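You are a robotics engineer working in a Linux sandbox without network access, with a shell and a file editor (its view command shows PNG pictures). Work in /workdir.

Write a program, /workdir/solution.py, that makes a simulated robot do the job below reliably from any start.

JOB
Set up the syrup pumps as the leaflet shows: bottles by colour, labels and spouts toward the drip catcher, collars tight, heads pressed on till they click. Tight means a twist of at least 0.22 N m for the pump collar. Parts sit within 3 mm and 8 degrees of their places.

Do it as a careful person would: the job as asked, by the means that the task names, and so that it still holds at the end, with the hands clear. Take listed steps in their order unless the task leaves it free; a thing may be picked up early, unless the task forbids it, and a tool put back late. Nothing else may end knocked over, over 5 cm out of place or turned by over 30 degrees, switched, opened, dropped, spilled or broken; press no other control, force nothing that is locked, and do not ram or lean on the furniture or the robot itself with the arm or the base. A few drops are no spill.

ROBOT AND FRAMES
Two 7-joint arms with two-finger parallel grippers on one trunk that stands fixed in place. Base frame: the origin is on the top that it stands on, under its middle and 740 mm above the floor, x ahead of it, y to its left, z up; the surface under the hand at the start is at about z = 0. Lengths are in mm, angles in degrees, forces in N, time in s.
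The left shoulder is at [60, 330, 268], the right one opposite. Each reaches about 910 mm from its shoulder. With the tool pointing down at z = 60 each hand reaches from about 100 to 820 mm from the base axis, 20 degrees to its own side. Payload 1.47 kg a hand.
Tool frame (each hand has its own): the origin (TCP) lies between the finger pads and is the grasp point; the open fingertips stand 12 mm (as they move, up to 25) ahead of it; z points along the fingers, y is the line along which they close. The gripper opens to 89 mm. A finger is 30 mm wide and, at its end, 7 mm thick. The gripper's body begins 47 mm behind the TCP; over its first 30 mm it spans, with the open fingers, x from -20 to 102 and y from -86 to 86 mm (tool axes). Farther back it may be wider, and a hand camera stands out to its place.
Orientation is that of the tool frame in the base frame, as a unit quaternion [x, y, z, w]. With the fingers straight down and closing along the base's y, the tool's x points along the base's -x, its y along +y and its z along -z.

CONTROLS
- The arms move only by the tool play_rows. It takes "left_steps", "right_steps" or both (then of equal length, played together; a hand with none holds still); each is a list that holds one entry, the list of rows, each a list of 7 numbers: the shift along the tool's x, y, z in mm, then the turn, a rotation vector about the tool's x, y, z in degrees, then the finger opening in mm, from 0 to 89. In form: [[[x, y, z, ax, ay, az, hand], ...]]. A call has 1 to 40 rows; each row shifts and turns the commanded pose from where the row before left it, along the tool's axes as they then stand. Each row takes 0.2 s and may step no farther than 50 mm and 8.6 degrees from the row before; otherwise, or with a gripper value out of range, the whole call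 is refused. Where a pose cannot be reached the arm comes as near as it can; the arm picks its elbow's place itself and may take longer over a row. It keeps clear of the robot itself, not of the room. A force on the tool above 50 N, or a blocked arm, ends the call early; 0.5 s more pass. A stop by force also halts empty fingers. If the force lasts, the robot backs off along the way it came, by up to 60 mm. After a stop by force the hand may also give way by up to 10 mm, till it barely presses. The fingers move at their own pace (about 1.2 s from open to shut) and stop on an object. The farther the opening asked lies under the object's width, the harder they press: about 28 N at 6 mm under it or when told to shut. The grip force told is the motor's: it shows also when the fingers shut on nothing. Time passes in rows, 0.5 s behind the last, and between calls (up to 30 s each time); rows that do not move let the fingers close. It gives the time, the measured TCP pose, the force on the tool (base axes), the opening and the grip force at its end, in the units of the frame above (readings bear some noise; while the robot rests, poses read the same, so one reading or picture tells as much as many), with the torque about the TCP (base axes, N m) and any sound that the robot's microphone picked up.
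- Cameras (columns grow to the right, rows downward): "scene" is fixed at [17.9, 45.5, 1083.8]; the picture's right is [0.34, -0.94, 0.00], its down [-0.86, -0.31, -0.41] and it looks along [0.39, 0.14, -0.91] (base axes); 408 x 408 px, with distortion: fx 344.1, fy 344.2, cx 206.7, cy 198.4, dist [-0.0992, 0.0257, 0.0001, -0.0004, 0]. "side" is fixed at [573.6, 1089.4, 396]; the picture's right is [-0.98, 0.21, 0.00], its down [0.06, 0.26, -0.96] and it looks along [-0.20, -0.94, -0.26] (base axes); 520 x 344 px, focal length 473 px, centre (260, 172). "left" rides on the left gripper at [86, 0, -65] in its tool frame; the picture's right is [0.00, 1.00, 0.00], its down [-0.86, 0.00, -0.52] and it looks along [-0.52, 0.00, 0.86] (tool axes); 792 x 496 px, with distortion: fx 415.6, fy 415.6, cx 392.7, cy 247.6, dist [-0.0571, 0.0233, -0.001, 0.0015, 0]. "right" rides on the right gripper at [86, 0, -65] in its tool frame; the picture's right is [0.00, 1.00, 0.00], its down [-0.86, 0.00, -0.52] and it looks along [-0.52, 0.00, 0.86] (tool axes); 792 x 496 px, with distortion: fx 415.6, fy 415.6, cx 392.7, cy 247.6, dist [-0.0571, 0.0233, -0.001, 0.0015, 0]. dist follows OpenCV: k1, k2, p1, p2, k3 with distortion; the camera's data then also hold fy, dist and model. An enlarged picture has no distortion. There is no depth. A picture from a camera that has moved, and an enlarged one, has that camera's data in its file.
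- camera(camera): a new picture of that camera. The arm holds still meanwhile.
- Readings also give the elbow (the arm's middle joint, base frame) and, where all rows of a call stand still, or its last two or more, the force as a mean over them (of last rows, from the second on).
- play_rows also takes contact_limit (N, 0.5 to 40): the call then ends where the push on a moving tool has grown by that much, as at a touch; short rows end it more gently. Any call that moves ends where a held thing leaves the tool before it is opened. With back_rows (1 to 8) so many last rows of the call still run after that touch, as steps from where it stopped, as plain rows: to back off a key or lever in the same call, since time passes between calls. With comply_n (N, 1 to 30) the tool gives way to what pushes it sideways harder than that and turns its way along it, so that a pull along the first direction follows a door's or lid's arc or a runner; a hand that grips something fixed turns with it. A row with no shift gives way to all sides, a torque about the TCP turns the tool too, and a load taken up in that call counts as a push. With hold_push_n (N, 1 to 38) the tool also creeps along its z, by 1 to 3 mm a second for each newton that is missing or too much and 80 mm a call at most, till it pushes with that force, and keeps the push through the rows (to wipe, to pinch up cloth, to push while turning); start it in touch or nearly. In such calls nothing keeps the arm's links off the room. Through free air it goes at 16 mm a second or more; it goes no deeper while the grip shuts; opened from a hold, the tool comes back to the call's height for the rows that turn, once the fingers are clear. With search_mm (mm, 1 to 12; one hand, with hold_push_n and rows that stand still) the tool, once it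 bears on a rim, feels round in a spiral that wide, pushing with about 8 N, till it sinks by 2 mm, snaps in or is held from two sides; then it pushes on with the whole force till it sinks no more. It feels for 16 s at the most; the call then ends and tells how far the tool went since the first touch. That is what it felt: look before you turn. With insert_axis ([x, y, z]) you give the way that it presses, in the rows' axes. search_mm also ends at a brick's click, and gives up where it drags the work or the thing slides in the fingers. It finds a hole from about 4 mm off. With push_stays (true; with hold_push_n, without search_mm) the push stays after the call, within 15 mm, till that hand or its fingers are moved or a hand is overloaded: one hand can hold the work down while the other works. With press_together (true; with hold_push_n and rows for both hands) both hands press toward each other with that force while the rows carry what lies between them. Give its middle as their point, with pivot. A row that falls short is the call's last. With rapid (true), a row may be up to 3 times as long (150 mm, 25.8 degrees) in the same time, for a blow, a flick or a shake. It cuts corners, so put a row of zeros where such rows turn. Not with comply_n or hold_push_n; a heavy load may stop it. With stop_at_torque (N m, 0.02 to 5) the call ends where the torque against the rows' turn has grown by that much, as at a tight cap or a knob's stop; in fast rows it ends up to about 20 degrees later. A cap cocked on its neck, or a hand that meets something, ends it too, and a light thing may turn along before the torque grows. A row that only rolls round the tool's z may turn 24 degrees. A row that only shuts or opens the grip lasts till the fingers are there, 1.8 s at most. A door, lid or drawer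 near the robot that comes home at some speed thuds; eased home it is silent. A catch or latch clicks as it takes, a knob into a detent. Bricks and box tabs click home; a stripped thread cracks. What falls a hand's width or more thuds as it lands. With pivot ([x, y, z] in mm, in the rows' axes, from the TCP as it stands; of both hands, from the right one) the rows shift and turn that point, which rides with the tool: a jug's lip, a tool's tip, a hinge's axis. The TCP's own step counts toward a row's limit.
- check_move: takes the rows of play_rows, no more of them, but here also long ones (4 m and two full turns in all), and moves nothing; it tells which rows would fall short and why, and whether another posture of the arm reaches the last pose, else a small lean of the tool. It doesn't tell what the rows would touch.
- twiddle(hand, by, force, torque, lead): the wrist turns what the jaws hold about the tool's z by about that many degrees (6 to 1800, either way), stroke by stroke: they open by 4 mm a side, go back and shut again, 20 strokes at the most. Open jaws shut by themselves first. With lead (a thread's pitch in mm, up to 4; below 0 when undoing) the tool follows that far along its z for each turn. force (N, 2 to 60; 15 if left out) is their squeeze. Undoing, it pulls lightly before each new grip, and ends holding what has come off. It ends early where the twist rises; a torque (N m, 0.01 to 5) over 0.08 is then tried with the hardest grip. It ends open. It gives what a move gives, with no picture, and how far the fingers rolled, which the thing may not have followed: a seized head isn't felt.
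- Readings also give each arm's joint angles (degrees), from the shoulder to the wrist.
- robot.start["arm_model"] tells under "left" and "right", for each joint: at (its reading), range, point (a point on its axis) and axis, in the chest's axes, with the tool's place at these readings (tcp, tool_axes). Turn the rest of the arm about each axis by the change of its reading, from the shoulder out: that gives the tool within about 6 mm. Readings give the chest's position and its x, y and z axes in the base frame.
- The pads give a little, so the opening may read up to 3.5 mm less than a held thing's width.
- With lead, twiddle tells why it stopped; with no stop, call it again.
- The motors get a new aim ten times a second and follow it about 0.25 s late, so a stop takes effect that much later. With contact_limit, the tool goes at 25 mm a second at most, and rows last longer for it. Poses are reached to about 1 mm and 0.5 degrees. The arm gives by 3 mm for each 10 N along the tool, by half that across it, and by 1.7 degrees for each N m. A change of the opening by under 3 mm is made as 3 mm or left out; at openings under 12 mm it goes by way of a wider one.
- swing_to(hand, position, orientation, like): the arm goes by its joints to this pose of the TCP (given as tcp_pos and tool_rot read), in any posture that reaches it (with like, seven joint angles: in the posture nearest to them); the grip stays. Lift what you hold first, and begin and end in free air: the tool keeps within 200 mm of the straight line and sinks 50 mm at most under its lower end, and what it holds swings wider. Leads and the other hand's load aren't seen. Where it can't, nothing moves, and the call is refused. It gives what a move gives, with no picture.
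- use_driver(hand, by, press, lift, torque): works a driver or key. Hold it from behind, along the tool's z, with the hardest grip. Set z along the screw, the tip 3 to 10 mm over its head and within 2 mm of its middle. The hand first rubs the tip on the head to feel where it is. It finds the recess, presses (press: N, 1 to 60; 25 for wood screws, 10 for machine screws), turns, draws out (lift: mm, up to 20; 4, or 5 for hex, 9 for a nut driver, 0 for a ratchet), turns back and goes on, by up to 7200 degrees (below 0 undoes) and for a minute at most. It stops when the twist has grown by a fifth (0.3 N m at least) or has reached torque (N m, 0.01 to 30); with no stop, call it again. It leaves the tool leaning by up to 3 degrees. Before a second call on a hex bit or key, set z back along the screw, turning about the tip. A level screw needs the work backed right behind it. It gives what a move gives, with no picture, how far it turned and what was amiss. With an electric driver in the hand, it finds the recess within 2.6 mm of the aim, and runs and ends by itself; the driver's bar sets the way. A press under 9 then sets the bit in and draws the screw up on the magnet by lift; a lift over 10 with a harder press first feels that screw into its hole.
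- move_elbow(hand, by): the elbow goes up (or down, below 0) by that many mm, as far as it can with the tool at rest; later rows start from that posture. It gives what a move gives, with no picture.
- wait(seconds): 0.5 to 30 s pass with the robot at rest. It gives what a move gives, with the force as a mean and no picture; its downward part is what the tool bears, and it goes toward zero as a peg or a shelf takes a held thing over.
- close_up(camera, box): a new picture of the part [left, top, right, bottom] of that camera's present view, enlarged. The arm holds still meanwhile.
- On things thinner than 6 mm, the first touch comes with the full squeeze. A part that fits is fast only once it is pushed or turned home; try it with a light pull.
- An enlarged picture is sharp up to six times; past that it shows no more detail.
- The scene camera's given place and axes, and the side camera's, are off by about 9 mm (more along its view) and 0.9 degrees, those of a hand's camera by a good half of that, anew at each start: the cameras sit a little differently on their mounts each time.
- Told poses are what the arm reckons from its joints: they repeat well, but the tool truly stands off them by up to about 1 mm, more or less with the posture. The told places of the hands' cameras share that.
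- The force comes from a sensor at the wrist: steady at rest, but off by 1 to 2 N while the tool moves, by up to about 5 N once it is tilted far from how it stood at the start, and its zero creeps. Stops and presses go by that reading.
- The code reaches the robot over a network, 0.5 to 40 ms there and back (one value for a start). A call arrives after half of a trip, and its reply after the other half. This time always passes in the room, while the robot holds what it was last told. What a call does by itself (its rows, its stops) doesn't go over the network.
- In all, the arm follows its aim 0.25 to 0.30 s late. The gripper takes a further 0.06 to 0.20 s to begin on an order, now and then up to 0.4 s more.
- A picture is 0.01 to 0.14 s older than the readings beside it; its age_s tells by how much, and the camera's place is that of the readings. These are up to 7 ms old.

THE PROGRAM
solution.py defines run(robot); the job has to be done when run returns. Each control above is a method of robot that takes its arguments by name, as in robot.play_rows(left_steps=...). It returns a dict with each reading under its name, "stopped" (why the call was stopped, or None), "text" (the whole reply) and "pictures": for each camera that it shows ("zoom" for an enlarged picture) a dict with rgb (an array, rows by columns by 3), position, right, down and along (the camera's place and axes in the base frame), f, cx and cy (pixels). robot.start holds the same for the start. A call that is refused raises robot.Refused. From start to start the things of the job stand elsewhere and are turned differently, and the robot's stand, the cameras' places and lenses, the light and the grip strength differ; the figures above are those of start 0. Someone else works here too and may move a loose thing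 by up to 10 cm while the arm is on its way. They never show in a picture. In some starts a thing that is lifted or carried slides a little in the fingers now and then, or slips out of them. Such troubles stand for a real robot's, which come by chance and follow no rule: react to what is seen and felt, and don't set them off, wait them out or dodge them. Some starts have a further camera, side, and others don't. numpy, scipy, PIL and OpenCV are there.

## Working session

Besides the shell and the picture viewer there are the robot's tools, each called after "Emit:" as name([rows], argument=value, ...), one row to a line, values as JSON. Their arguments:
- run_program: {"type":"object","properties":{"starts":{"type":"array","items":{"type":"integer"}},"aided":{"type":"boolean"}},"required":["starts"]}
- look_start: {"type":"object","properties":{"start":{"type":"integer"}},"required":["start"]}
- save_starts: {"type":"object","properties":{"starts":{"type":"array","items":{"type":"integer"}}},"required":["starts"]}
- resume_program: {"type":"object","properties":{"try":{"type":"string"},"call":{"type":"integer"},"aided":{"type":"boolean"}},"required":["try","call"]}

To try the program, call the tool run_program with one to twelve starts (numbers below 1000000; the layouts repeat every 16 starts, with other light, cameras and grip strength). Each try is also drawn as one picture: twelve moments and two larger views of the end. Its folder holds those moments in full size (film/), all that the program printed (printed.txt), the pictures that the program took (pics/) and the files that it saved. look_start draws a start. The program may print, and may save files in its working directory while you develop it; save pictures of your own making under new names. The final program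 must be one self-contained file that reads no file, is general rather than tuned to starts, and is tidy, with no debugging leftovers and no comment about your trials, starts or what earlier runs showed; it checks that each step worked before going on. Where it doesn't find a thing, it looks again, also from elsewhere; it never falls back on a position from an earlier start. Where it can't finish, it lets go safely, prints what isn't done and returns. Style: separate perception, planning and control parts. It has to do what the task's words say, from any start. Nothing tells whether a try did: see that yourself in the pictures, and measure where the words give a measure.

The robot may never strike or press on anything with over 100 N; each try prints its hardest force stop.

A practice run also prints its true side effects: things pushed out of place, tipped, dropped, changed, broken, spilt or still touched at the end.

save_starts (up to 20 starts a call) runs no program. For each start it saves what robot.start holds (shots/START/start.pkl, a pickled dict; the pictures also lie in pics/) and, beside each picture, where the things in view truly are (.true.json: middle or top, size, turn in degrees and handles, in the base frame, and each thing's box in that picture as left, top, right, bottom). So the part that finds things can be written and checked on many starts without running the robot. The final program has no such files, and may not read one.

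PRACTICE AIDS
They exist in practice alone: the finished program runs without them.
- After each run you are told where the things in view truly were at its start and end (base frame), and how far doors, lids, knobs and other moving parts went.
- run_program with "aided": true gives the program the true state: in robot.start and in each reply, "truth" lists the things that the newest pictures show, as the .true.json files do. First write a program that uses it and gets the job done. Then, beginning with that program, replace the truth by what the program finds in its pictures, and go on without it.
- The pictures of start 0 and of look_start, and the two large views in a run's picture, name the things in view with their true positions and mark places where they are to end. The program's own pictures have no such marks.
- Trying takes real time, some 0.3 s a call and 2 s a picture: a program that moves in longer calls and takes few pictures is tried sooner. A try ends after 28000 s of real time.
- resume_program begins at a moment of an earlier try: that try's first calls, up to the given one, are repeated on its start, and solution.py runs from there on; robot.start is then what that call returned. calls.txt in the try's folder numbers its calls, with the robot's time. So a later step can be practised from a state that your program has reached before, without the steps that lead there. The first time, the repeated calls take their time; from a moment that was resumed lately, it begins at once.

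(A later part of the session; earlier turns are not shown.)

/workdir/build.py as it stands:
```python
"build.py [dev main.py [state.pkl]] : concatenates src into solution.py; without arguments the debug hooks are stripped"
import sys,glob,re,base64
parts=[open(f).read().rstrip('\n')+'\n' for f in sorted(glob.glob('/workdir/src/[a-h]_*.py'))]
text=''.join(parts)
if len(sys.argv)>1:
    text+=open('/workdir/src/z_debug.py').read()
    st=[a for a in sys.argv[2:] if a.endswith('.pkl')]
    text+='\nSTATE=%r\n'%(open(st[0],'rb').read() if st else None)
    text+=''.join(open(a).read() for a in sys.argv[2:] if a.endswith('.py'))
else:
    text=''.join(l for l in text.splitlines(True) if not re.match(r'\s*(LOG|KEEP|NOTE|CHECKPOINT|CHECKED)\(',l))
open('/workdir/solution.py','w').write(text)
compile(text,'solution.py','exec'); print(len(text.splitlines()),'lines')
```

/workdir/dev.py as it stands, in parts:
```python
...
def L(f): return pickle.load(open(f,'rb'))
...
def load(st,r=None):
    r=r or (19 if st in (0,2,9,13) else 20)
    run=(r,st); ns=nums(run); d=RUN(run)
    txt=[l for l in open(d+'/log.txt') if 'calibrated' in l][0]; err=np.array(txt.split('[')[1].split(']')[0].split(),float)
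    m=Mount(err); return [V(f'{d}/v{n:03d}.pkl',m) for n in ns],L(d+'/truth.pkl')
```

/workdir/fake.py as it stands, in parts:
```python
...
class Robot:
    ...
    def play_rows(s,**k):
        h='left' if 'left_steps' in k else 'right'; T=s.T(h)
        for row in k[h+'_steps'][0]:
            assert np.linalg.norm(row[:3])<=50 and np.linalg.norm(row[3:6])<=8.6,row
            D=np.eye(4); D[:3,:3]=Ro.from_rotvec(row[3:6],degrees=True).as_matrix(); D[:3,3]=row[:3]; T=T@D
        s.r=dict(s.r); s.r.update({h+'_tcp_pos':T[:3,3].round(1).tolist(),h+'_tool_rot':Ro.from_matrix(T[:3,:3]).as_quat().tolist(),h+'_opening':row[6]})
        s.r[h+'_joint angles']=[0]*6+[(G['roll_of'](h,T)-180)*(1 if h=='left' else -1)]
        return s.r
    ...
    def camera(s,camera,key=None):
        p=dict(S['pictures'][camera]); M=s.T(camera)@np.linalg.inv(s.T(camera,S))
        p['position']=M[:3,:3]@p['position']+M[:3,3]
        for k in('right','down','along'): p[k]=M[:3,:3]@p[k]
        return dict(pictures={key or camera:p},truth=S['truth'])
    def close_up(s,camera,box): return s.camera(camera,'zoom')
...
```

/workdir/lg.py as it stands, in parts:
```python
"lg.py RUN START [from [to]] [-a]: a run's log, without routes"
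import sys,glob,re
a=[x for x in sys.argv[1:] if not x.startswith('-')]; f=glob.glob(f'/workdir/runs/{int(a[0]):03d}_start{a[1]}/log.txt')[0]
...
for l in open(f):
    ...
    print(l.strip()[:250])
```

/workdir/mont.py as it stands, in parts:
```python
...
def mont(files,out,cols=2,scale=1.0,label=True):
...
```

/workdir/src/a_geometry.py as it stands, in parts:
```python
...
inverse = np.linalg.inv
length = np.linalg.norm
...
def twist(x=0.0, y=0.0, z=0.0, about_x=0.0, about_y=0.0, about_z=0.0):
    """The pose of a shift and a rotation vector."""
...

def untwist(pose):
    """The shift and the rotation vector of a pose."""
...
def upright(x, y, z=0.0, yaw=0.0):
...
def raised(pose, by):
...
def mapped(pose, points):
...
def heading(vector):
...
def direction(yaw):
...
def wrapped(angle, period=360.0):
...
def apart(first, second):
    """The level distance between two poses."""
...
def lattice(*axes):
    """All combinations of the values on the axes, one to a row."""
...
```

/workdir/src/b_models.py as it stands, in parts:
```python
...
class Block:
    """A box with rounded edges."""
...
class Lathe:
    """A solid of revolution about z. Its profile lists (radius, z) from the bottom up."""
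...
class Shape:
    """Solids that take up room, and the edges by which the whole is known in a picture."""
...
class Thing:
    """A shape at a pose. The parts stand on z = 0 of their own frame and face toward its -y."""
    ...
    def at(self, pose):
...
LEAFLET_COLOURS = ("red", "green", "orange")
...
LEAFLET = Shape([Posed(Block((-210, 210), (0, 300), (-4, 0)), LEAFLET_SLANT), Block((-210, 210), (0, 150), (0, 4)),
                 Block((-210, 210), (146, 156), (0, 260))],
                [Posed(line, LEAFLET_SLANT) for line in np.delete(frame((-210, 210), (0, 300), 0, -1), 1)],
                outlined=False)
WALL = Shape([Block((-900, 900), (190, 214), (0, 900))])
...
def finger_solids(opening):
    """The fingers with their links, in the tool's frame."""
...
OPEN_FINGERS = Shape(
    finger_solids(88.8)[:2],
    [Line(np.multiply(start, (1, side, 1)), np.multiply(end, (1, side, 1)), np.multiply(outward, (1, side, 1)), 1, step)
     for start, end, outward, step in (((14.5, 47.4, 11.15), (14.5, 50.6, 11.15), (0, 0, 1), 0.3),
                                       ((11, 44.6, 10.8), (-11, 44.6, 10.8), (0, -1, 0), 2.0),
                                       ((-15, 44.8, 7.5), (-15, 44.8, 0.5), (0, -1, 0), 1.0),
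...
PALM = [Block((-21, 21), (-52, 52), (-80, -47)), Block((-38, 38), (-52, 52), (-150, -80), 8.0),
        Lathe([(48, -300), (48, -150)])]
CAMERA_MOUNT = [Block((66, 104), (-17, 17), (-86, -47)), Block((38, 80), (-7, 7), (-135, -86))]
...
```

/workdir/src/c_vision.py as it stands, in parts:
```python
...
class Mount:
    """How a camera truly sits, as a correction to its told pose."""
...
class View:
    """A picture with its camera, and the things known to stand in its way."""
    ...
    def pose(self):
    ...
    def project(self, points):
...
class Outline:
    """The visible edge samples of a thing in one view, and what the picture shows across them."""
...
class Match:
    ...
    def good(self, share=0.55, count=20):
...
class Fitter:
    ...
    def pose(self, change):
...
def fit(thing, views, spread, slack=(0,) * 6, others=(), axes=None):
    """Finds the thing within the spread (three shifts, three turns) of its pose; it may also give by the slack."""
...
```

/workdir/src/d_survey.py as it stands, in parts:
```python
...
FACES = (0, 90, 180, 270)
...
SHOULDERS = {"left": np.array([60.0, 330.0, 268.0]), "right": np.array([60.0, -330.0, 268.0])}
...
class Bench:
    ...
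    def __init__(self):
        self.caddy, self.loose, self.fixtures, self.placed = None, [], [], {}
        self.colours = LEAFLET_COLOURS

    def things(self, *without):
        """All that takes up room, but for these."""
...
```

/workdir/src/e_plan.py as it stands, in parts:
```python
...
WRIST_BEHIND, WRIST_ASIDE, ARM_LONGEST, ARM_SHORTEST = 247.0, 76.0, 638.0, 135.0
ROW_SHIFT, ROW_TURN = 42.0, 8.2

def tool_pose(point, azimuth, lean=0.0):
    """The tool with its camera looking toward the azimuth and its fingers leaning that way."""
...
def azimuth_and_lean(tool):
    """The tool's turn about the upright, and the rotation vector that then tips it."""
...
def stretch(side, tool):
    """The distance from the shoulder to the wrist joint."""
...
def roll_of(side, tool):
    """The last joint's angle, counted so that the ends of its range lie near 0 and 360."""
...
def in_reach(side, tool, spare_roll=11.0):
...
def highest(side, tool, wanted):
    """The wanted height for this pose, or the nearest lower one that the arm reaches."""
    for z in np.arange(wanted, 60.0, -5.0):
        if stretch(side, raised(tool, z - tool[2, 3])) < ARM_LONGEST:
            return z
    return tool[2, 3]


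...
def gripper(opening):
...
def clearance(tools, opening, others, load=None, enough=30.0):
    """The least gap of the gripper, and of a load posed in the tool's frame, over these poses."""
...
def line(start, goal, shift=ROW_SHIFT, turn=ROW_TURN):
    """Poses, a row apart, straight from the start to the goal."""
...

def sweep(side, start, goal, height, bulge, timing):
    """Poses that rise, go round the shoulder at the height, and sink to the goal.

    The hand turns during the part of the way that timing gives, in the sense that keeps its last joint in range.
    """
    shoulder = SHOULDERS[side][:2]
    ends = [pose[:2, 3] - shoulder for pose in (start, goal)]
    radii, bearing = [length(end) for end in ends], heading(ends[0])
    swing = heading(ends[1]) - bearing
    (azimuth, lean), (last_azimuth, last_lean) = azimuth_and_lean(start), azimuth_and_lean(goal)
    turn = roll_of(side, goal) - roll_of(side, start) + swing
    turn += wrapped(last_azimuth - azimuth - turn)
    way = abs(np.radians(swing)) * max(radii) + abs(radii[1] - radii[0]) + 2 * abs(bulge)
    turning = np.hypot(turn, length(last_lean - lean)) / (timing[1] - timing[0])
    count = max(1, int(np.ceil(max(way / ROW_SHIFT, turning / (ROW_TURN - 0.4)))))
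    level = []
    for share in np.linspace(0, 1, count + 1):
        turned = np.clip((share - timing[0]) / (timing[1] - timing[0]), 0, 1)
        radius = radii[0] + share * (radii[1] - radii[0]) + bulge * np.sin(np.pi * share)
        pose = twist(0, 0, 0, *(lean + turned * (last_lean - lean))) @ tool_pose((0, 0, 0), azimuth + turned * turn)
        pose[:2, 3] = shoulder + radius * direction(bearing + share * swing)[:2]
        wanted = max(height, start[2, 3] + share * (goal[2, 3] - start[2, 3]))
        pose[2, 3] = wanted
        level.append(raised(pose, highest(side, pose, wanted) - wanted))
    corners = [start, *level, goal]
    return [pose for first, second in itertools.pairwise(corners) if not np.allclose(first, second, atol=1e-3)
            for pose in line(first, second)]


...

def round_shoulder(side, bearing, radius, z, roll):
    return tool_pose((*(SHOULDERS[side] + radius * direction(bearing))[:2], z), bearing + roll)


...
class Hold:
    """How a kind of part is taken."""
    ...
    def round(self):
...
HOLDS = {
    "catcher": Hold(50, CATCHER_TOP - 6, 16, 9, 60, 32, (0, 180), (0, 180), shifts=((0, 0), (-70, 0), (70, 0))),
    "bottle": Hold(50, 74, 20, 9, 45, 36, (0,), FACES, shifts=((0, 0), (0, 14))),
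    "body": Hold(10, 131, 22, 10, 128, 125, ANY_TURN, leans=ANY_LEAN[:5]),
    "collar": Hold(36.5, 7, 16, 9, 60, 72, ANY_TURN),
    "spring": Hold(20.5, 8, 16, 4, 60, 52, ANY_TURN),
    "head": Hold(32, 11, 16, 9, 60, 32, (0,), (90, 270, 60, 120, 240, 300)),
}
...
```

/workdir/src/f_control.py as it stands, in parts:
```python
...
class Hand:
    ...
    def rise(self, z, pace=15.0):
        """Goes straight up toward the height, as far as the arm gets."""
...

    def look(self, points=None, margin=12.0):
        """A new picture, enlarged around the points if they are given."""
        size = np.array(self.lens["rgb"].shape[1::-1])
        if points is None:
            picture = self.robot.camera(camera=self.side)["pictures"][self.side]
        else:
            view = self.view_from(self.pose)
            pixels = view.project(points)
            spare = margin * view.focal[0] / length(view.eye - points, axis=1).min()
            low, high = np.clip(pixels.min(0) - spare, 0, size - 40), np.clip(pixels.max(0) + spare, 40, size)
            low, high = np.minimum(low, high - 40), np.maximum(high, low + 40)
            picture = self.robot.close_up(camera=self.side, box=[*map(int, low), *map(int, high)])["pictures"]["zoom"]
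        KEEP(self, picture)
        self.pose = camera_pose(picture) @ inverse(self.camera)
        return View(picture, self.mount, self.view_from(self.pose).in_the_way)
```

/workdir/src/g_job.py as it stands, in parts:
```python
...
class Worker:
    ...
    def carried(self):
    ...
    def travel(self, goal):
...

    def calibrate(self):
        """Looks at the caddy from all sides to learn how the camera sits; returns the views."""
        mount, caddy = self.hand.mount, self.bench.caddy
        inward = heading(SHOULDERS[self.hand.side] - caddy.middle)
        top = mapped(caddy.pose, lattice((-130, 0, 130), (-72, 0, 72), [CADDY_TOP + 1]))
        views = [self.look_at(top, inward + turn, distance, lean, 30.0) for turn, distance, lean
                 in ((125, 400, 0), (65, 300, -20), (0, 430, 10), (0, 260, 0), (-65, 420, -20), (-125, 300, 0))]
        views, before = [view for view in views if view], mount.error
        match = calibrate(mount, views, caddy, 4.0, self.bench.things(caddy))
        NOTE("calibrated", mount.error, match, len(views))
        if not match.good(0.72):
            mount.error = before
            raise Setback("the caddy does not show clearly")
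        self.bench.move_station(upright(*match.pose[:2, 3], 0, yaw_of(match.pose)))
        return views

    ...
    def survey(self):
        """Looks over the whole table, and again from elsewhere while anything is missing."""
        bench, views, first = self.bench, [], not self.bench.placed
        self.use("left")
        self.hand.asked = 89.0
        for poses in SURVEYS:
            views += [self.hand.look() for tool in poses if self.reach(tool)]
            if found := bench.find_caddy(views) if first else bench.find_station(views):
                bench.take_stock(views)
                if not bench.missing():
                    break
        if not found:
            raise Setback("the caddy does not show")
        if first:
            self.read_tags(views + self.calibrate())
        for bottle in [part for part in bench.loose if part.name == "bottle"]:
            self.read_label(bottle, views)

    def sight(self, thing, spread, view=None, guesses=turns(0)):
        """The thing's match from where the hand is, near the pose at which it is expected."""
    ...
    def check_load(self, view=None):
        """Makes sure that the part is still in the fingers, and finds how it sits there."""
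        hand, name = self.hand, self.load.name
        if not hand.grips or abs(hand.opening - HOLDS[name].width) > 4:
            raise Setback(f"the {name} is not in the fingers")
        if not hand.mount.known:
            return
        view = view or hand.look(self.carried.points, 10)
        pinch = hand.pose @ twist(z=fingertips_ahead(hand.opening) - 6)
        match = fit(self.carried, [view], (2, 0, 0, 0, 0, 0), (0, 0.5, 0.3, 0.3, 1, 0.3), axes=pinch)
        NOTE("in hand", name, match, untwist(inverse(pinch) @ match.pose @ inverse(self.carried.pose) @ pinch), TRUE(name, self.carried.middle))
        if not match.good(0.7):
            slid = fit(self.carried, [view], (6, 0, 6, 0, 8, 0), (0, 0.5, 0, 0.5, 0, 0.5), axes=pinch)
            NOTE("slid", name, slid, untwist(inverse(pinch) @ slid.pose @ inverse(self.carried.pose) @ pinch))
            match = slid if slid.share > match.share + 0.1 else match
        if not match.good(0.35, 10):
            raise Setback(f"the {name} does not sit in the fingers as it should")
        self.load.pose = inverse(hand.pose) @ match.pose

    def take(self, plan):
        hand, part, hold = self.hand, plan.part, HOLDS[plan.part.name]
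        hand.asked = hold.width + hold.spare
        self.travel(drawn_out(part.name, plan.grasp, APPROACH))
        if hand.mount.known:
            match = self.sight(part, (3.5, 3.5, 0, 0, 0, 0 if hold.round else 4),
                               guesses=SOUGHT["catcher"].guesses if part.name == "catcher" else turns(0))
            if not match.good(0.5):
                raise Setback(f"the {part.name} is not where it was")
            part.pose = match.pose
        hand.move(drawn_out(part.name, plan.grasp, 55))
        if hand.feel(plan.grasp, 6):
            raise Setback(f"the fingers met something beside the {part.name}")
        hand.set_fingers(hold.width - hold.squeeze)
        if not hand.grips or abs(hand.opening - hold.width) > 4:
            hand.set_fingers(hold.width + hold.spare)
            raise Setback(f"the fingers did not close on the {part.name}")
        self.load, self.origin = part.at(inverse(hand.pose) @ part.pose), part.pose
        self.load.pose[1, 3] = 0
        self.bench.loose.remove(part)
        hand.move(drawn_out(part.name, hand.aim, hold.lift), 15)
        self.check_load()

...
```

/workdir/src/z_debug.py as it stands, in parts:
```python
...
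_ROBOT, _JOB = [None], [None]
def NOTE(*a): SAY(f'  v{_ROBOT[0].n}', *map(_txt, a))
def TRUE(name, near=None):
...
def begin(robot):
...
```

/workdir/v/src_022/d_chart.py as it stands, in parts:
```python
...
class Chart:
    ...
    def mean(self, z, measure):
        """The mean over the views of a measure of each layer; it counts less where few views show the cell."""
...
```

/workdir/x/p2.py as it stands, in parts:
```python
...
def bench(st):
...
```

View /workdir/v/m.png

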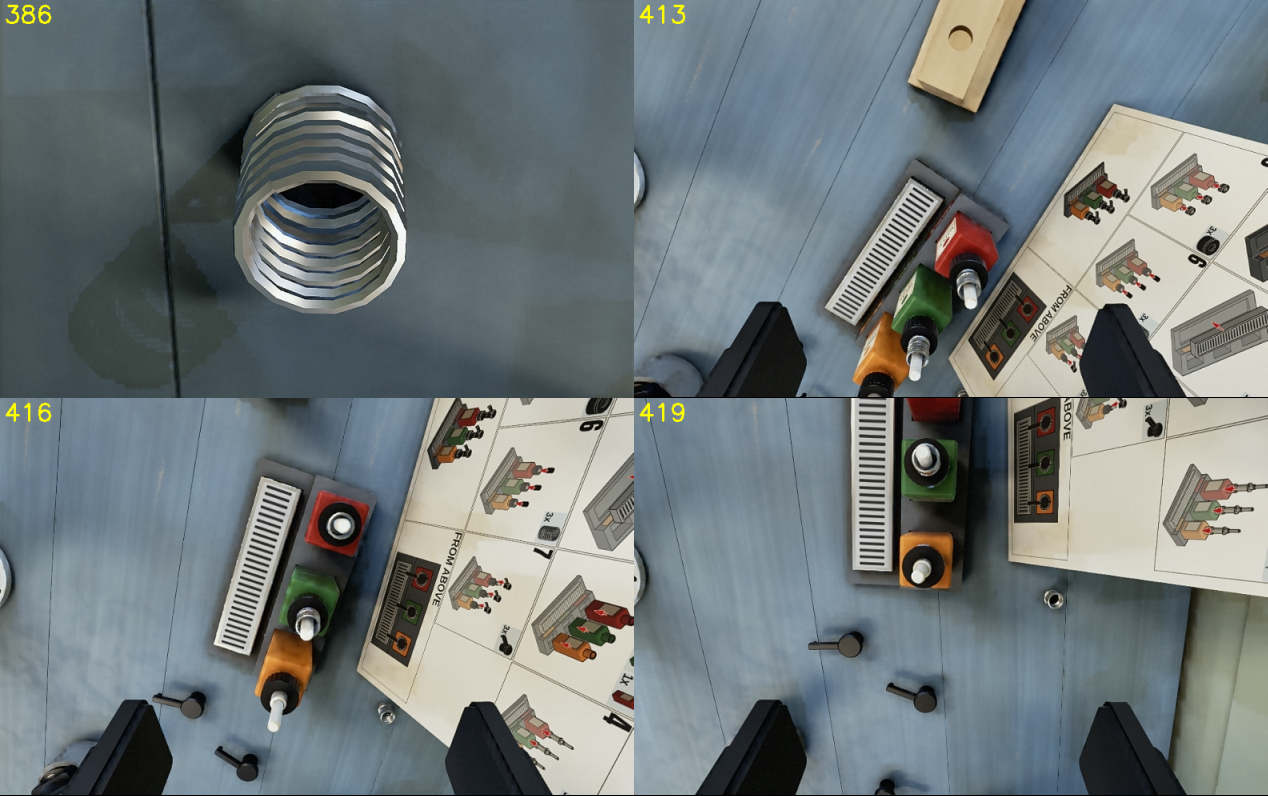

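```bash
cd /workdir; python3 lg.py 26 17 437 446 -a | cut -c1-200 | grep -A8 " plan"; grep "stock" runs/026_start17/log.txt | grep -o "<leaflet[^>]*>" | head -1;  cat > x/t.py <<'E'
from s0 import *
leaf=Thing('l',LEAFLET,upright(584,83,0,-136)); wall=Thing('w',WALL,leaf.pose)
for z in (87,70,50.9,32):
    t=tool_pose((438.9,-144.4,z),45); print(z,clearance([t],36.5,[leaf],enough=80),clearance([t],36.5,[wall],enough=80), stretch('left',t))
E
cd x; python3 t.py; ls ../runs/026_start17/film | head -20
```

```text
v438 plan <spring [440 -144. 0] 0> left t45 l0 [0 0 32.] 2 5.41
#440 971s l 38r at [440.1 -143.6 106.4] F[.6 0 -.9] T[.01 .09 -.04] op 36.0/.1 J[58, 34, -8, 91, 5, 56, -87]
v441 sight spring [[439.8 -144.5 0] yaw .00 s.92 n 72] [-.31 -.98 0 0 0 0]
#442 972s l 2r at [439.3 -144.5 87.4] F[.4 0 -.7] T[0 .07 -.04] op 36.0/.0 J[57, 35, -8, 92, 5, 53, -87]
#443 976s l 14r {'contact_limit': 6} at [441.1 -145.3 33.8] F[.2 .2 -.7] T[-.02 .04 -.03] op 36.0/.1 J[56, 40, -6, 93, 5, 47, -87]
#444 979s l 1r at [440.6 -144.7 33.4] F[.8 .1 .9] T[.03 .07 -.04] op 21.2/16.3 J[56, 40, -6, 93, 5, 47, -87]
#445 980s l 5r at [440.4 -144.7 92.5] F[.5 0 -1.] T[.01 .07 -.04] op 21.2/16.2 J[58, 35, -8, 91, 6, 54, -87]
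v446 in hand spring [[439.4 -145.4 59.03] yaw .04 tilt .4 s.82 n 72] [.35 .38 .17 0 .04 0] (((441.0 -144.0 71.00) -102.0 0 (59.00 83.00)))
<leaflet [584.  83.  -0.] -136>
87 15.881301164657572 58.66132811695843 535.2262053735963
70 15.881301164657572 58.66132811695843 533.3967481327751
50.9 15.881301164657572 58.66132811695843 531.9822374089374
32 16.073785803570882 58.66132811695843 531.2552031920432
00_0s.png
01_28s.png
02_84s.png
03_124s.png
04_160s.png
05_208s.png
06_266s.png
07_338s.png
08_500s.png
09_792s.png
10_989s.png
11_1198s.png
```

```bash
cd /workdir; cat > solution.py <<'E'
def run(robot):
    show = lambda r: print(r['left_tcp_pos'], r['left_ft_force'], r['left_ft_torque'], r['left_elbow'], r['stopped'])
    r = robot.play_rows(left_steps=[[[0,0,3.93,0,0,0,36.5]]*14], contact_limit=6); show(r)
    for i in range(4):
        r = robot.play_rows(left_steps=[[[0,0,1.5,0,0,0,36.5],[0,0,0,0,0,0,36.5],[0,0,0,0,0,0,36.5]]]); show(r)
    for c in ('scene','left','side'):
        try: robot.camera(camera=c)
        except robot.Refused as e: print(e)
    robot.close_up(camera='scene', box=[230,100,370,240])
E
```

```text
(no output)
```

Emit:
resume_program(try="026_start17", call=387, aided=true)

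```text
start 17: the program ran to its end; ended at 908 s after 9 calls; force stops 0; side effects: syrup leaflet is still touched; picture: runs/027_start17/film.png
truly, at the start (base frame, mm): syrup caddy middle [424.0, 93.0, 17.0], turned -140.0 degrees; drip catcher middle [290.0, -148.0, 9.0], turned -135.0 degrees; syrup bottle middle [526.0, 479.0, 64.0], turned -120.0 degrees; pump body middle [642.0, 428.0, 99.0], turned -129.0 degrees; pump spring middle [270.0, 115.0, 12.0], turned 139.0 degrees; syrup bottle middle [611.0, 563.0, 64.0], turned 20.0 degrees; pump body middle [601.0, 377.0, 99.0], turned -129.0 degrees; pump spring middle [276.0, -40.0, 12.0], turned 57.0 degrees; syrup bottle middle [445.0, 427.0, 64.0], turned 68.0 degrees; pump body middle [560.0, 327.0, 99.0], turned -129.0 degrees; pump spring middle [441.0, -144.0, 12.0], turned -102.0 degrees; pump collar middle [197.0, 182.0, 10.0], turned -103.0 degrees; pump collar middle [40.0, 98.0, 10.0], turned -147.0 degrees; pump collar middle [78.0, -70.0, 10.0], turned 97.0 degrees; pump head middle [204.0, 25.0, 14.0], turned -136.0 degrees; pump head middle [217.0, -97.0, 14.0], turned -160.0 degrees
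truly, at the end (base frame, mm): syrup caddy middle [424.0, 93.0, 17.0], turned -140.0 degrees; drip catcher middle [399.0, 122.0, 17.0], turned -140.0 degrees; syrup bottle middle [510.0, 122.0, 74.0], turned -139.0 degrees; pump body middle [379.0, 13.0, 108.0], turned 174.0 degrees; pump spring middle [510.0, 122.0, 157.0], turned 164.0 degrees; syrup bottle middle [445.0, 68.0, 74.0], turned -140.0 degrees; pump body middle [445.0, 67.0, 108.0], turned -168.0 degrees; pump spring middle [445.0, 67.0, 157.0], turned 81.0 degrees; syrup bottle middle [379.0, 13.0, 74.0], turned -140.0 degrees; pump body middle [510.0, 122.0, 108.0], turned -153.0 degrees; pump spring middle [441.0, -144.0, 12.0], turned -102.0 degrees; pump collar middle [510.0, 122.0, 135.0], turned -88.0 degrees; pump collar middle [445.0, 68.0, 135.0], turned -102.0 degrees; pump collar middle [379.0, 13.0, 135.0], turned 140.0 degrees; pump head middle [204.0, 25.0, 14.0], turned -136.0 degrees; pump head middle [217.0, -97.0, 14.0], turned -160.0 degrees
[438.8, -144.3, 50.9] [0.2, 0.0, -1.2] [0.01, 0.05, -0.02] [267.2, 209.0, 445.1] stopped in row 11 (left hand): the force on the tool changed by as much as was asked; the commanded pose now lies on the row's line, as far along as the tool got
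[438.9, -144.7, 49.9] [0.3, -0.2, -1.1] [0.03, 0.05, -0.02] [267.2, 209.0, 445.1] None
[438.8, -144.7, 48.9] [0.3, -0.1, -1.0] [0.01, 0.05, -0.02] [267.0, 209.0, 444.1] None
[439.0, -144.7, 47.5] [-0.2, 0.4, 0.0] [0.01, -0.03, 0.01] [267.0, 209.0, 444.1] None
[438.9, -144.9, 46.3] [-0.7, 0.9, 1.3] [0.01, -0.15, 0.05] [267.0, 208.0, 444.0] None
```

```bash
cd /workdir; ls runs/027_start17/pics | tail; python3 - <<'E'
import cv2,glob
from mont import mont
fs=sorted(glob.glob('runs/027_start17/pics/*.png'))[-4:]
print(fs)
mont([cv2.resize(cv2.imread(f),None,fx=500/cv2.imread(f).shape[0],fy=500/cv2.imread(f).shape[0]) for f in fs],'v/m.png',2,1.)
E
```

```text
434_scene.json
434_scene.png
435_left.json
435_left.png
436_side.json
436_side.png
437_zoom.json
437_zoom.png
['runs/027_start17/pics/434_scene.png', 'runs/027_start17/pics/435_left.png', 'runs/027_start17/pics/436_side.png', 'runs/027_start17/pics/437_zoom.png']
```

View /workdir/v/m.png

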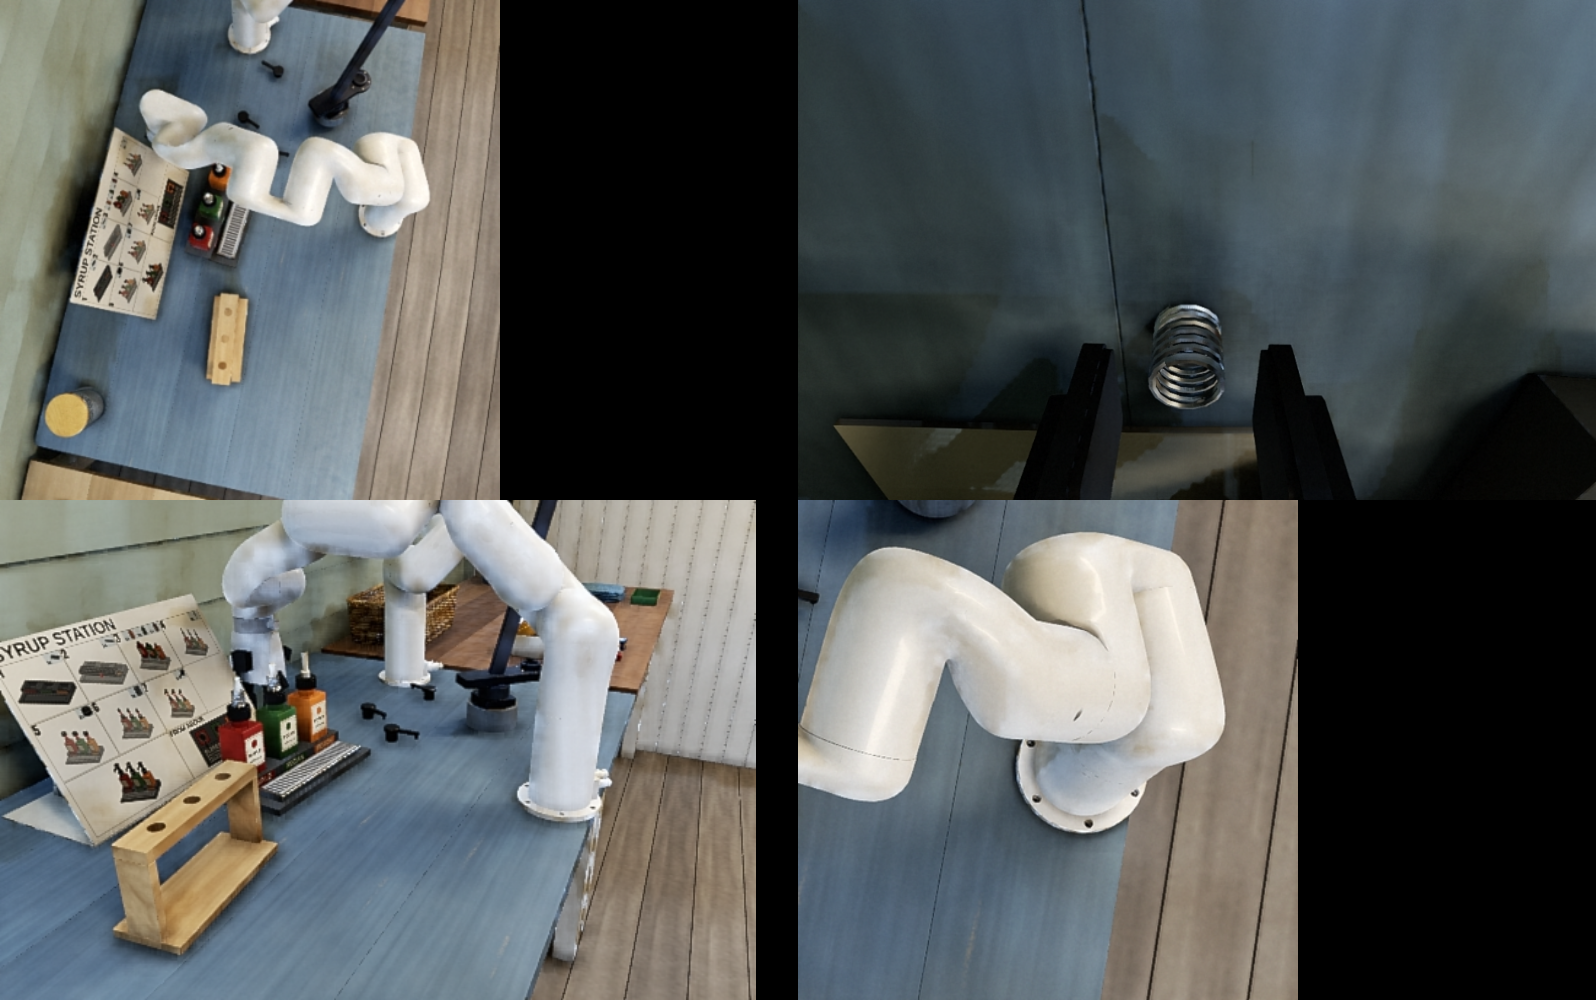

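```bash
cd /workdir; cat > x/t9.py <<'E'
def run(robot):
    job, extra = begin(robot); _JOB[0] = job
    hand = job.hand; hand.rise(350)
    for k, az in enumerate((90, 180, 270, 225)):
        job.travel(tool_pose((480, 680, 300), az))
        pic = hand.robot.camera(camera='side')['pictures']['side']
        v = View(pic, Mount()); px = v.project(mapped(hand.pose, lattice((-110, 110), (-110, 110), (-360, 30))))
        lo, hi = np.clip(px.min(0), 0, v.size), np.clip(px.max(0), 0, v.size)
        pic = hand.robot.close_up(camera='side', box=[*map(int, lo), *map(int, hi)])['pictures']['zoom']
        pickle.dump((pic, hand.pose, hand.reply['left_joint angles']), open(f'side{k}.pkl', 'wb'))
    pickle.dump(robot.start['arm_model'], open('arm.pkl', 'wb'))
E
python3 build.py dev x/t9.py
```

```text
2042 lines
```

Emit:
run_program(starts=[0], aided=true)

```text
start 0: the program ran to its end; ended at 18 s after 17 calls; force stops 0; side effects: none; picture: runs/028_start0/film.png
truly, at the start (base frame, mm): syrup caddy middle [282.0, 255.0, 17.0], turned -29.0 degrees; drip catcher middle [350.0, -138.0, 9.0], turned -109.0 degrees; syrup bottle middle [450.0, 520.0, 64.0], turned 22.0 degrees; pump body middle [703.0, 416.0, 99.0], turned -158.0 degrees; pump spring middle [469.0, 153.0, 12.0], turned 165.0 degrees; syrup bottle middle [547.0, 492.0, 64.0], turned -101.0 degrees; pump body middle [642.0, 392.0, 99.0], turned -158.0 degrees; pump spring middle [380.0, 71.0, 12.0], turned 176.0 degrees; syrup bottle middle [325.0, 447.0, 64.0], turned -58.0 degrees; pump body middle [582.0, 368.0, 99.0], turned -158.0 degrees; pump spring middle [202.0, 125.0, 12.0], turned 64.0 degrees; pump collar middle [119.0, 165.0, 10.0], turned 163.0 degrees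; pump collar middle [157.0, 84.0, 10.0], turned 109.0 degrees; pump collar middle [171.0, -63.0, 10.0], turned 52.0 degrees; pump head middle [290.0, 27.0, 14.0], turned -122.0 degrees; pump head middle [234.0, -92.0, 14.0], turned 136.0 degrees
truly, at the end (base frame, mm): syrup caddy middle [282.0, 255.0, 17.0], turned -29.0 degrees; drip catcher middle [350.0, -138.0, 9.0], turned -109.0 degrees; syrup bottle middle [450.0, 520.0, 64.0], turned 22.0 degrees; pump body middle [703.0, 416.0, 99.0], turned -158.0 degrees; pump spring middle [469.0, 153.0, 12.0], turned 165.0 degrees; syrup bottle middle [547.0, 492.0, 64.0], turned -101.0 degrees; pump body middle [642.0, 392.0, 99.0], turned -158.0 degrees; pump spring middle [380.0, 71.0, 12.0], turned 176.0 degrees; syrup bottle middle [325.0, 447.0, 64.0], turned -58.0 degrees; pump body middle [582.0, 368.0, 99.0], turned -158.0 degrees; pump spring middle [202.0, 125.0, 12.0], turned 64.0 degrees; pump collar middle [119.0, 165.0, 10.0], turned 163.0 degrees; pump collar middle [157.0, 84.0, 10.0], turned 109.0 degrees; pump collar middle [171.0, -63.0, 10.0], turned 52.0 degrees; pump head middle [290.0, 27.0, 14.0], turned -122.0 degrees; pump head middle [234.0, -92.0, 14.0], turned 136.0 degrees
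```

```bash
cd /workdir/x; cat > g1.py <<'E'
from s0 import *
ims=[]
for k in range(4):
    pic,tool,J=L(f'/workdir/runs/028_start0/side{k}.pkl'); v=View(pic,Mount())
    g=Thing('g',gripper(89),tool)
    f=fit(Thing('f',Shape(finger_solids(89)[:4]+CAMERA_MOUNT[:1]),tool),[v],(20,20,20,0,0,0)); g.pose=f.pose
    s=640/v.rgb.shape[0]; im=cv2.resize(v.rgb[...,::-1],None,fx=s,fy=s,interpolation=cv2.INTER_CUBIC).copy()
    for u in Outline(v,g).pixels: cv2.circle(im,tuple((u*s).round().astype(int)),1,(0,0,255),-1)
    for z in range(0,-351,-50):
        u=(v.project(mapped(g.pose,(0,0,z)))*s).round().astype(int); cv2.putText(im,str(z),tuple(u),0,.4,(255,0,0),1)
    print(im.shape, f.pose[:3,3]-tool[:3,3], J); c=im.shape[1]//2; ims.append(im[:,max(0,c-240):c+240])
mont(ims,'/workdir/v/m.png',4,1.)
print(L('/workdir/runs/028_start0/arm.pkl')['left'])
E
python3 g1.py
```

```text
(640, 967, 3) [ -3.8  -3.9 -14.1] [-52.7, 14.1, 15.0, 87.8, -3.6, 78.8, -127.2]
(640, 967, 3) [-2.7  1.7 -4.3] [-44.3, 13.6, 5.3, 88.0, -1.2, 78.6, -38.8]
(640, 967, 3) [-4.3 -5.3 -7.9] [-36.4, 13.5, -4.1, 88.2, 1.1, 78.3, 49.4]
(640, 967, 3) [-3.5 -6.1 -7.1] [-39.2, 13.6, -0.8, 88.1, 0.3, 78.5, 5.1]
{'at': [-60.14, -23.65, 25.01, 126.42, 10.13, 75.45, 140.42], 'range': [[-175.0, 175.0], [-116.0, 118.0], [-175.0, 175.0], [-3.0, 181.0], [-175.0, 175.0], [-95.0, 178.0], [-175.0, 175.0]], 'point': [[60.0, 330.0, 0.0], [60.0, 330.0, 0.0], [1.5, 228.1, 268.4], [42.4, 254.8, 287.5], [321.4, 467.7, 275.3], [321.4, 467.7, 275.3], [380.1, 516.0, 178.3]], 'axis': [[0.0, 0.0, -1.0], [-0.8673, 0.4979, 0.0], [0.1997, 0.3479, -0.916], [-0.5931, 0.7871, 0.1696], [-0.7462, -0.6165, 0.2513], [-0.637, 0.7709, -0.0006], [-0.0003, 0.0005, 1.0]], 'slides': [False, False, False, False, False, False, False], 'tcp': [380.1,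 516.0, 28.5], 'tool_axes': [[-1.0, 0.0003, -0.0003], [0.0003, 1.0, -0.0005], [0.0003, -0.0005, -1.0]]}
```

View /workdir/v/m.png

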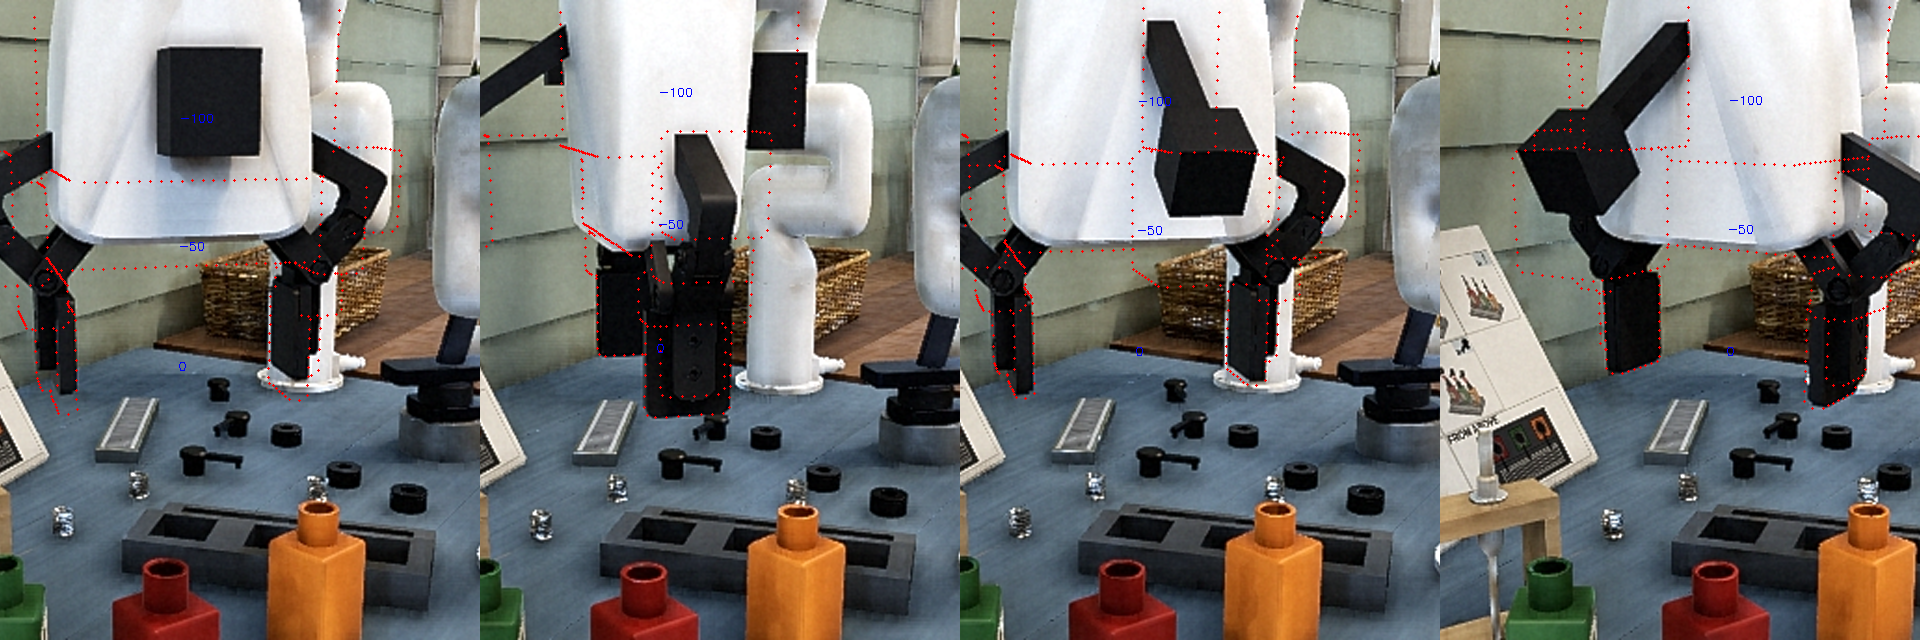

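```bash
cd /workdir
cp -r src v/src_026; python3 - <<'E'
def sub(p,a,b,cnt=1):
    s=open(p).read(); assert a in s,(p,a); open(p,'w').write(s.replace(a,b,cnt))
sub('src/b_models.py','''        Lathe([(48, -300), (48, -150)])]''','''        Block((-56, -30), (-18, 18), (-121, -80)), Lathe([(48, -300), (48, -150)])]''')
p='src/e_plan.py'; s=open(p).read()
a=s.index('def sweep('); b=s.index('def round_shoulder')
s=s[:a]+'''def sweep(side, start, goal, bulge, timing):
    """Poses at z = 0 that go round the shoulder from under the start to under the goal.

    The hand turns during the part of the way that timing gives, in the sense that keeps its last joint in range.
    """
    shoulder = SHOULDERS[side][:2]
    ends = [pose[:2, 3] - shoulder for pose in (start, goal)]
    radii, bearing = [length(end) for end in ends], heading(ends[0])
    swing = heading(ends[1]) - bearing
    (azimuth, lean), (last_azimuth, last_lean) = azimuth_and_lean(start), azimuth_and_lean(goal)
    turn = roll_of(side, goal) - roll_of(side, start) + swing
    turn += wrapped(last_azimuth - azimuth - turn)
    way = abs(np.radians(swing)) * max(radii) + abs(radii[1] - radii[0]) + 2 * abs(bulge)
    turning = np.hypot(turn, length(last_lean - lean)) / (timing[1] - timing[0])
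    poses = []
    for share in np.linspace(0, 1, int(max(way / SWEEP_STEP, turning / (ROW_TURN - 0.4))) + 2):
        turned = np.clip((share - timing[0]) / (timing[1] - timing[0]), 0, 1)
        radius = radii[0] + share * (radii[1] - radii[0]) + bulge * np.sin(np.pi * share)
        pose = twist(0, 0, 0, *(lean + turned * (last_lean - lean))) @ tool_pose((0, 0, 0), azimuth + turned * turn)
        pose[:2, 3] = shoulder + radius * direction(bearing + share * swing)[:2]
        poses.append(pose)
    return poses


def over_things(side, level, first_z, last_z, cruising_z, is_clear):
    """The level poses, raised to the cruising height and over what is in the way; None if the arm is too short."""
    gone = np.cumsum([0, *itertools.starmap(apart, itertools.pairwise(level))])
    left, heights = gone[-1] - gone, []
    wanted = np.max([np.minimum(cruising_z, np.minimum(first_z + gone, last_z + left)),
                     first_z - gone, last_z - 2 * left], axis=0)
    for pose, z in zip(level, wanted):
        top = highest(side, pose, 560.0)
        heights.append(next((z for z in np.arange(min(z, top), top + 1, 15) if is_clear(raised(pose, z))), None))
        if heights[-1] is None:
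            return None
    ramps = np.max(heights - 2 * np.maximum(abs(gone - gone[:, None]) - SWEEP_STEP / 2, 0), axis=1)
    return [raised(pose, highest(side, pose, z)) for pose, z in zip(level, ramps)]


def routes(side, start, goal, opening, others, load=None):
    """Ways from pose to pose that keep clear of the others, the roomy and plain ones first.

    An empty hand goes high; a load goes low, so that it has not far to fall.
    """
    spare_roll = min(11.0, *(abs(wrapped(roll_of(side, end))) for end in (start, goal))) - 3
    ends = [(end, clearance([end], opening, others, load)) for end in (start, goal)]
    hanging = max(24.0, -(load.points @ start[2, :3]).min()) if load else 24.0
    pace = CARRYING_SHIFT if load else ROW_SHIFT

    def keeps(pose, margin):
        margin = min(margin, *(end_gap - 1 + 0.1 * apart(pose, end) for end, end_gap in ends))
        return clearance([pose], opening, others, load, margin) >= margin

    for margin, timing, bulge, over in itertools.product(
            (22.0, 8.0) if ends[1][1] > 0 else (), ((0, 1), (0.5, 1), (0, 0.5)), (0, -70, 70, 140, -140, -220),
            (40,) if load else (165, 60)):
        corners = over_things(side, sweep(side, start, goal, bulge, timing), start[2, 3], goal[2, 3], hanging + over,
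                              lambda pose: keeps(pose, margin))
        if corners:
            poses = [pose for first, second in itertools.pairwise([start, *corners, goal])
                     if not np.allclose(first, second, atol=1e-3) for pose in line(first, second, pace)] or [goal]
            if (all(in_reach(side, pose, spare_roll) for pose in poses[:-1] if apart(pose, start) > 1)
                    and all(keeps(pose, 0.6 * margin if margin > 10 else margin - 3) for pose in poses)):
                yield poses


'''+s[b:]
s=s.replace('ROW_SHIFT, ROW_TURN = 42.0, 8.2','ROW_SHIFT, CARRYING_SHIFT, SWEEP_STEP, ROW_TURN = 44.0, 32.0, 30.0, 8.2')
s=s.replace('''    for z in np.arange(wanted, 60.0, -5.0):
        if stretch(side, raised(tool, z - tool[2, 3])) < ARM_LONGEST:
            return z
    return tool[2, 3]''','''    return next((z for z in np.arange(wanted, 30.0, -5.0)
                 if stretch(side, raised(tool, z - tool[2, 3])) < ARM_LONGEST), min(wanted, 30.0))''')
s=s.replace('Hold(50, 74, 20, 9, 45, 36, (0,), FACES, shifts=((0, 0), (0, 14)))','Hold(50, 68, 20, 9, 40, 36, (0,), FACES, shifts=((0, 0), (0, 6), (0, 20)))')
s=s.replace('Hold(36.5, 7, 16, 9, 60, 72','Hold(36.5, 4, 16, 9, 40, 72').replace('Hold(20.5, 8, 16, 4, 60, 52','Hold(20.5, 5, 16, 4, 40, 52').replace('Hold(32, 11, 16, 9, 60, 32','Hold(32, 6, 16, 9, 40, 32').replace('16, 9, 60, 32, (0, 180)','16, 9, 40, 32, (0, 180)')
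open(p,'w').write(s)

sub('src/f_control.py','''    def look(self, points=None''','''    def fingers_in(self, views):
        """The mean of whole views, posed in the tool's frame: the fingers stand out in it, and all else fades."""
        view = View({**self.lens, "rgb": np.mean([view.rgb for view in views], axis=0)}, self.mount)
        view.told = self.camera
        return view

    def look(self, points=None''')
sub('src/g_job.py','''    def calibrate(self):''','''    def calibrate(self, fingers):''')
sub('src/g_job.py','''4.0, self.bench.things(caddy))''','''4.0, self.bench.things(caddy), fingers)''')
sub('src/g_job.py','''        bench, views, first = self.bench, [], not self.bench.placed''','''        bench, views, first = self.bench, [], self.bench.colours is None''')
sub('src/g_job.py','''self.calibrate())''','''self.calibrate(self.hand.fingers_in(views)))''')
sub('src/d_survey.py','''        self.colours = LEAFLET_COLOURS''','''        self.colours = None''')
p='src/g_job.py'; s=open(p).read()
a=s.index('        match = fit(self.carried, [view], (2, 0, 0'); b=s.index('        if not match.good(0.35, 10)')
s=s[:a]+'''        match = fit(self.carried, [view], (2, 0, 0, 0, 0, 0), (0, 0.5, 0.3, 0.3, 0.7, 0.3), axes=pinch)
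        NOTE("in hand", name, match, untwist(inverse(pinch) @ match.pose @ inverse(self.carried.pose) @ pinch), TRUE(name, self.carried.middle))
        for sunk in (3, 13, 23):
            if match.good(0.9 if sunk < 10 else 0.7):
                break
            slid = fit(self.carried.at(raised(self.carried.pose, -sunk)), [view], (4, 0, 6, 0, 6, 0),
                       (0, 0.5, 0, 0.5, 0, 0.5), axes=pinch)
            NOTE("slid" if slid.share > match.share + 0.1 else "no slide", name, slid, untwist(inverse(pinch) @ slid.pose @ inverse(self.carried.pose) @ pinch))
            match = slid if slid.share > match.share + 0.1 else match
'''+s[b:]
s=s.replace('''            match = self.sight(part, (3.5, 3.5, 0, 0, 0, 0 if hold.round else 4),''','''            match = self.sight(part, (3.5, 3.5, 0, 0, 0, 0 if hold.round else 4),''')
open(p,'w').write(s)
E
cat x/p1.py; cat x/p2.py
```

```text
"plans and routes for whole jobs, offline"
import sys; sys.path.insert(0,'/workdir')
import dev
from dev import *
dev.NOTE=lambda *a:None
SH=dict(caddy=CADDY,catcher=CATCHER,bottle=BOTTLE,body=BODY,collar=COLLAR,spring=SPRING,head=HEAD,rack=RACK,wall=WALL,leaflet=LEAFLET,jar=JAR)
dev.HELD=lambda p:0
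class H:
    def can_follow(s,*a): return True
def use(j,side):
    if side!=j.hand.side: j.hand.side=side; j.hand.aim=home(side)
Job.use=use
for st in map(int,sys.argv[1:]):
    B=L(f'v/bench{st}.pkl'); j=object.__new__(Job); b=j.bench=Bench(); j.hand=H(); j.hand.side='left'; j.hand.aim=SURVEYS[0][-1]; t0=time.time()
    b.caddy=Thing('caddy',CADDY,B['caddy']); b.loose=[Thing(n,SH[n],p,c) for n,p,c in B['loose']]; b.fixtures=[Thing(n,SH[n],p) for n,p in B['fix']]
    for t in b.loose:
        tt=sorted([u for u in B['T'] if t.name in u['name']],key=lambda u:length(t.pose[:2,3]-u['centre'][:2]))[0]
        if t.name=='bottle': t.pose=upright(*t.pose[:3,3],tt['yaw'])
    out=[]
    while len(b.placed)<16 and len(out)<24:
        name=[s for s in SLOTS if s not in b.placed][0][0]
        try: plan=j.choose(name)
        except Setback as e: out.append(f'{name}:NONE'); break
        j.hand.aim=way_of(plan,j.hand.aim,j.obstacles())[-1][-1]; b.loose.remove(plan.part)
        if plan.pocket is None: b.loose.append(plan.part.at(plan.place))
        else: b.placed[name,plan.pocket]=plan.part.at(plan.place)
        out.append(f'{name[:2]}{plan.cost:.0f}'+(f'/L{l}' if (l:=round(180-tilt_of(plan.held))) else '')+('/R' if plan.side=='right' else '')+(f'/STAGE{plan.place[:2,3].round()}' if plan.pocket is None else ''))
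        if name=='collar' and not stances(plan.place[:3,3]+UP*41,92,54,j.obstacles(*b.stack(plan.pocket))): out.append('NOSTANCE')
    print(st,*out,f'{time.time()-t0:.0f}s',flush=True)
import sys; sys.path.insert(0,'/workdir')
import dev
from dev import *
SH=dict(caddy=CADDY,catcher=CATCHER,bottle=BOTTLE,body=BODY,collar=COLLAR,spring=SPRING,head=HEAD,rack=RACK,wall=WALL,leaflet=LEAFLET,jar=JAR)
def bench(st):
    B=L(f'v/bench{st}.pkl'); b=Bench()
    b.caddy=Thing('caddy',CADDY,B['caddy']); b.loose=[Thing(n,SH[n],p,c) for n,p,c in B['loose']]; b.fixtures=[Thing(n,SH[n],p) for n,p in B['fix']]
    for t in b.loose:
        tt=sorted([u for u in B['T'] if t.name in u['name']],key=lambda u:length(t.pose[:2,3]-u['centre'][:2]))[0]
        if t.name=='bottle': t.pose=upright(*t.pose[:3,3],tt['yaw'])
    return b
def info(side,t,turn,lean,others,op,up):
    g=grasp_pose(t,turn,lean); w=[g,raised(g,up)]
    return f'{side[0]} t{turn} l{lean} st {stretch(side,w[0]):.0f}/{stretch(side,w[1]):.0f} roll {roll_of(side,g):.0f} '+' '.join(f'{o.name}{c:.0f}' for o in others if o is not t and (c:=clearance(w,op,[o]))<15)
if __name__=='__main__':
    b=bench(2); c=[t for t in b.loose if t.name=='catcher'][0]; O=b.things(b.caddy)+ROBOT
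    print(c.pose[:3,3],b.place_of('catcher',1)[:3,3],yaw_of(b.caddy.pose))
    for side in SIDE_COSTS:
        for turn in (0,180): print(info(side,c,turn,0,O,66,75),'|',info(side,c.at(b.place_of('catcher',1)),turn,0,O,60,60))
    b=bench(6); c=max([t for t in b.loose if t.name=='bottle'],key=lambda t:t.pose[0,3]); O=b.things()+ROBOT; print(c.pose[:3,3],yaw_of(c.pose),c.colour)
    for turn in FACES:
        for lean in (0,12,24,34,-12,-24,-34):
            if stretch('left',grasp_pose(c,turn,lean))<680: print(info('left',c,turn,lean,O,70,75))
```

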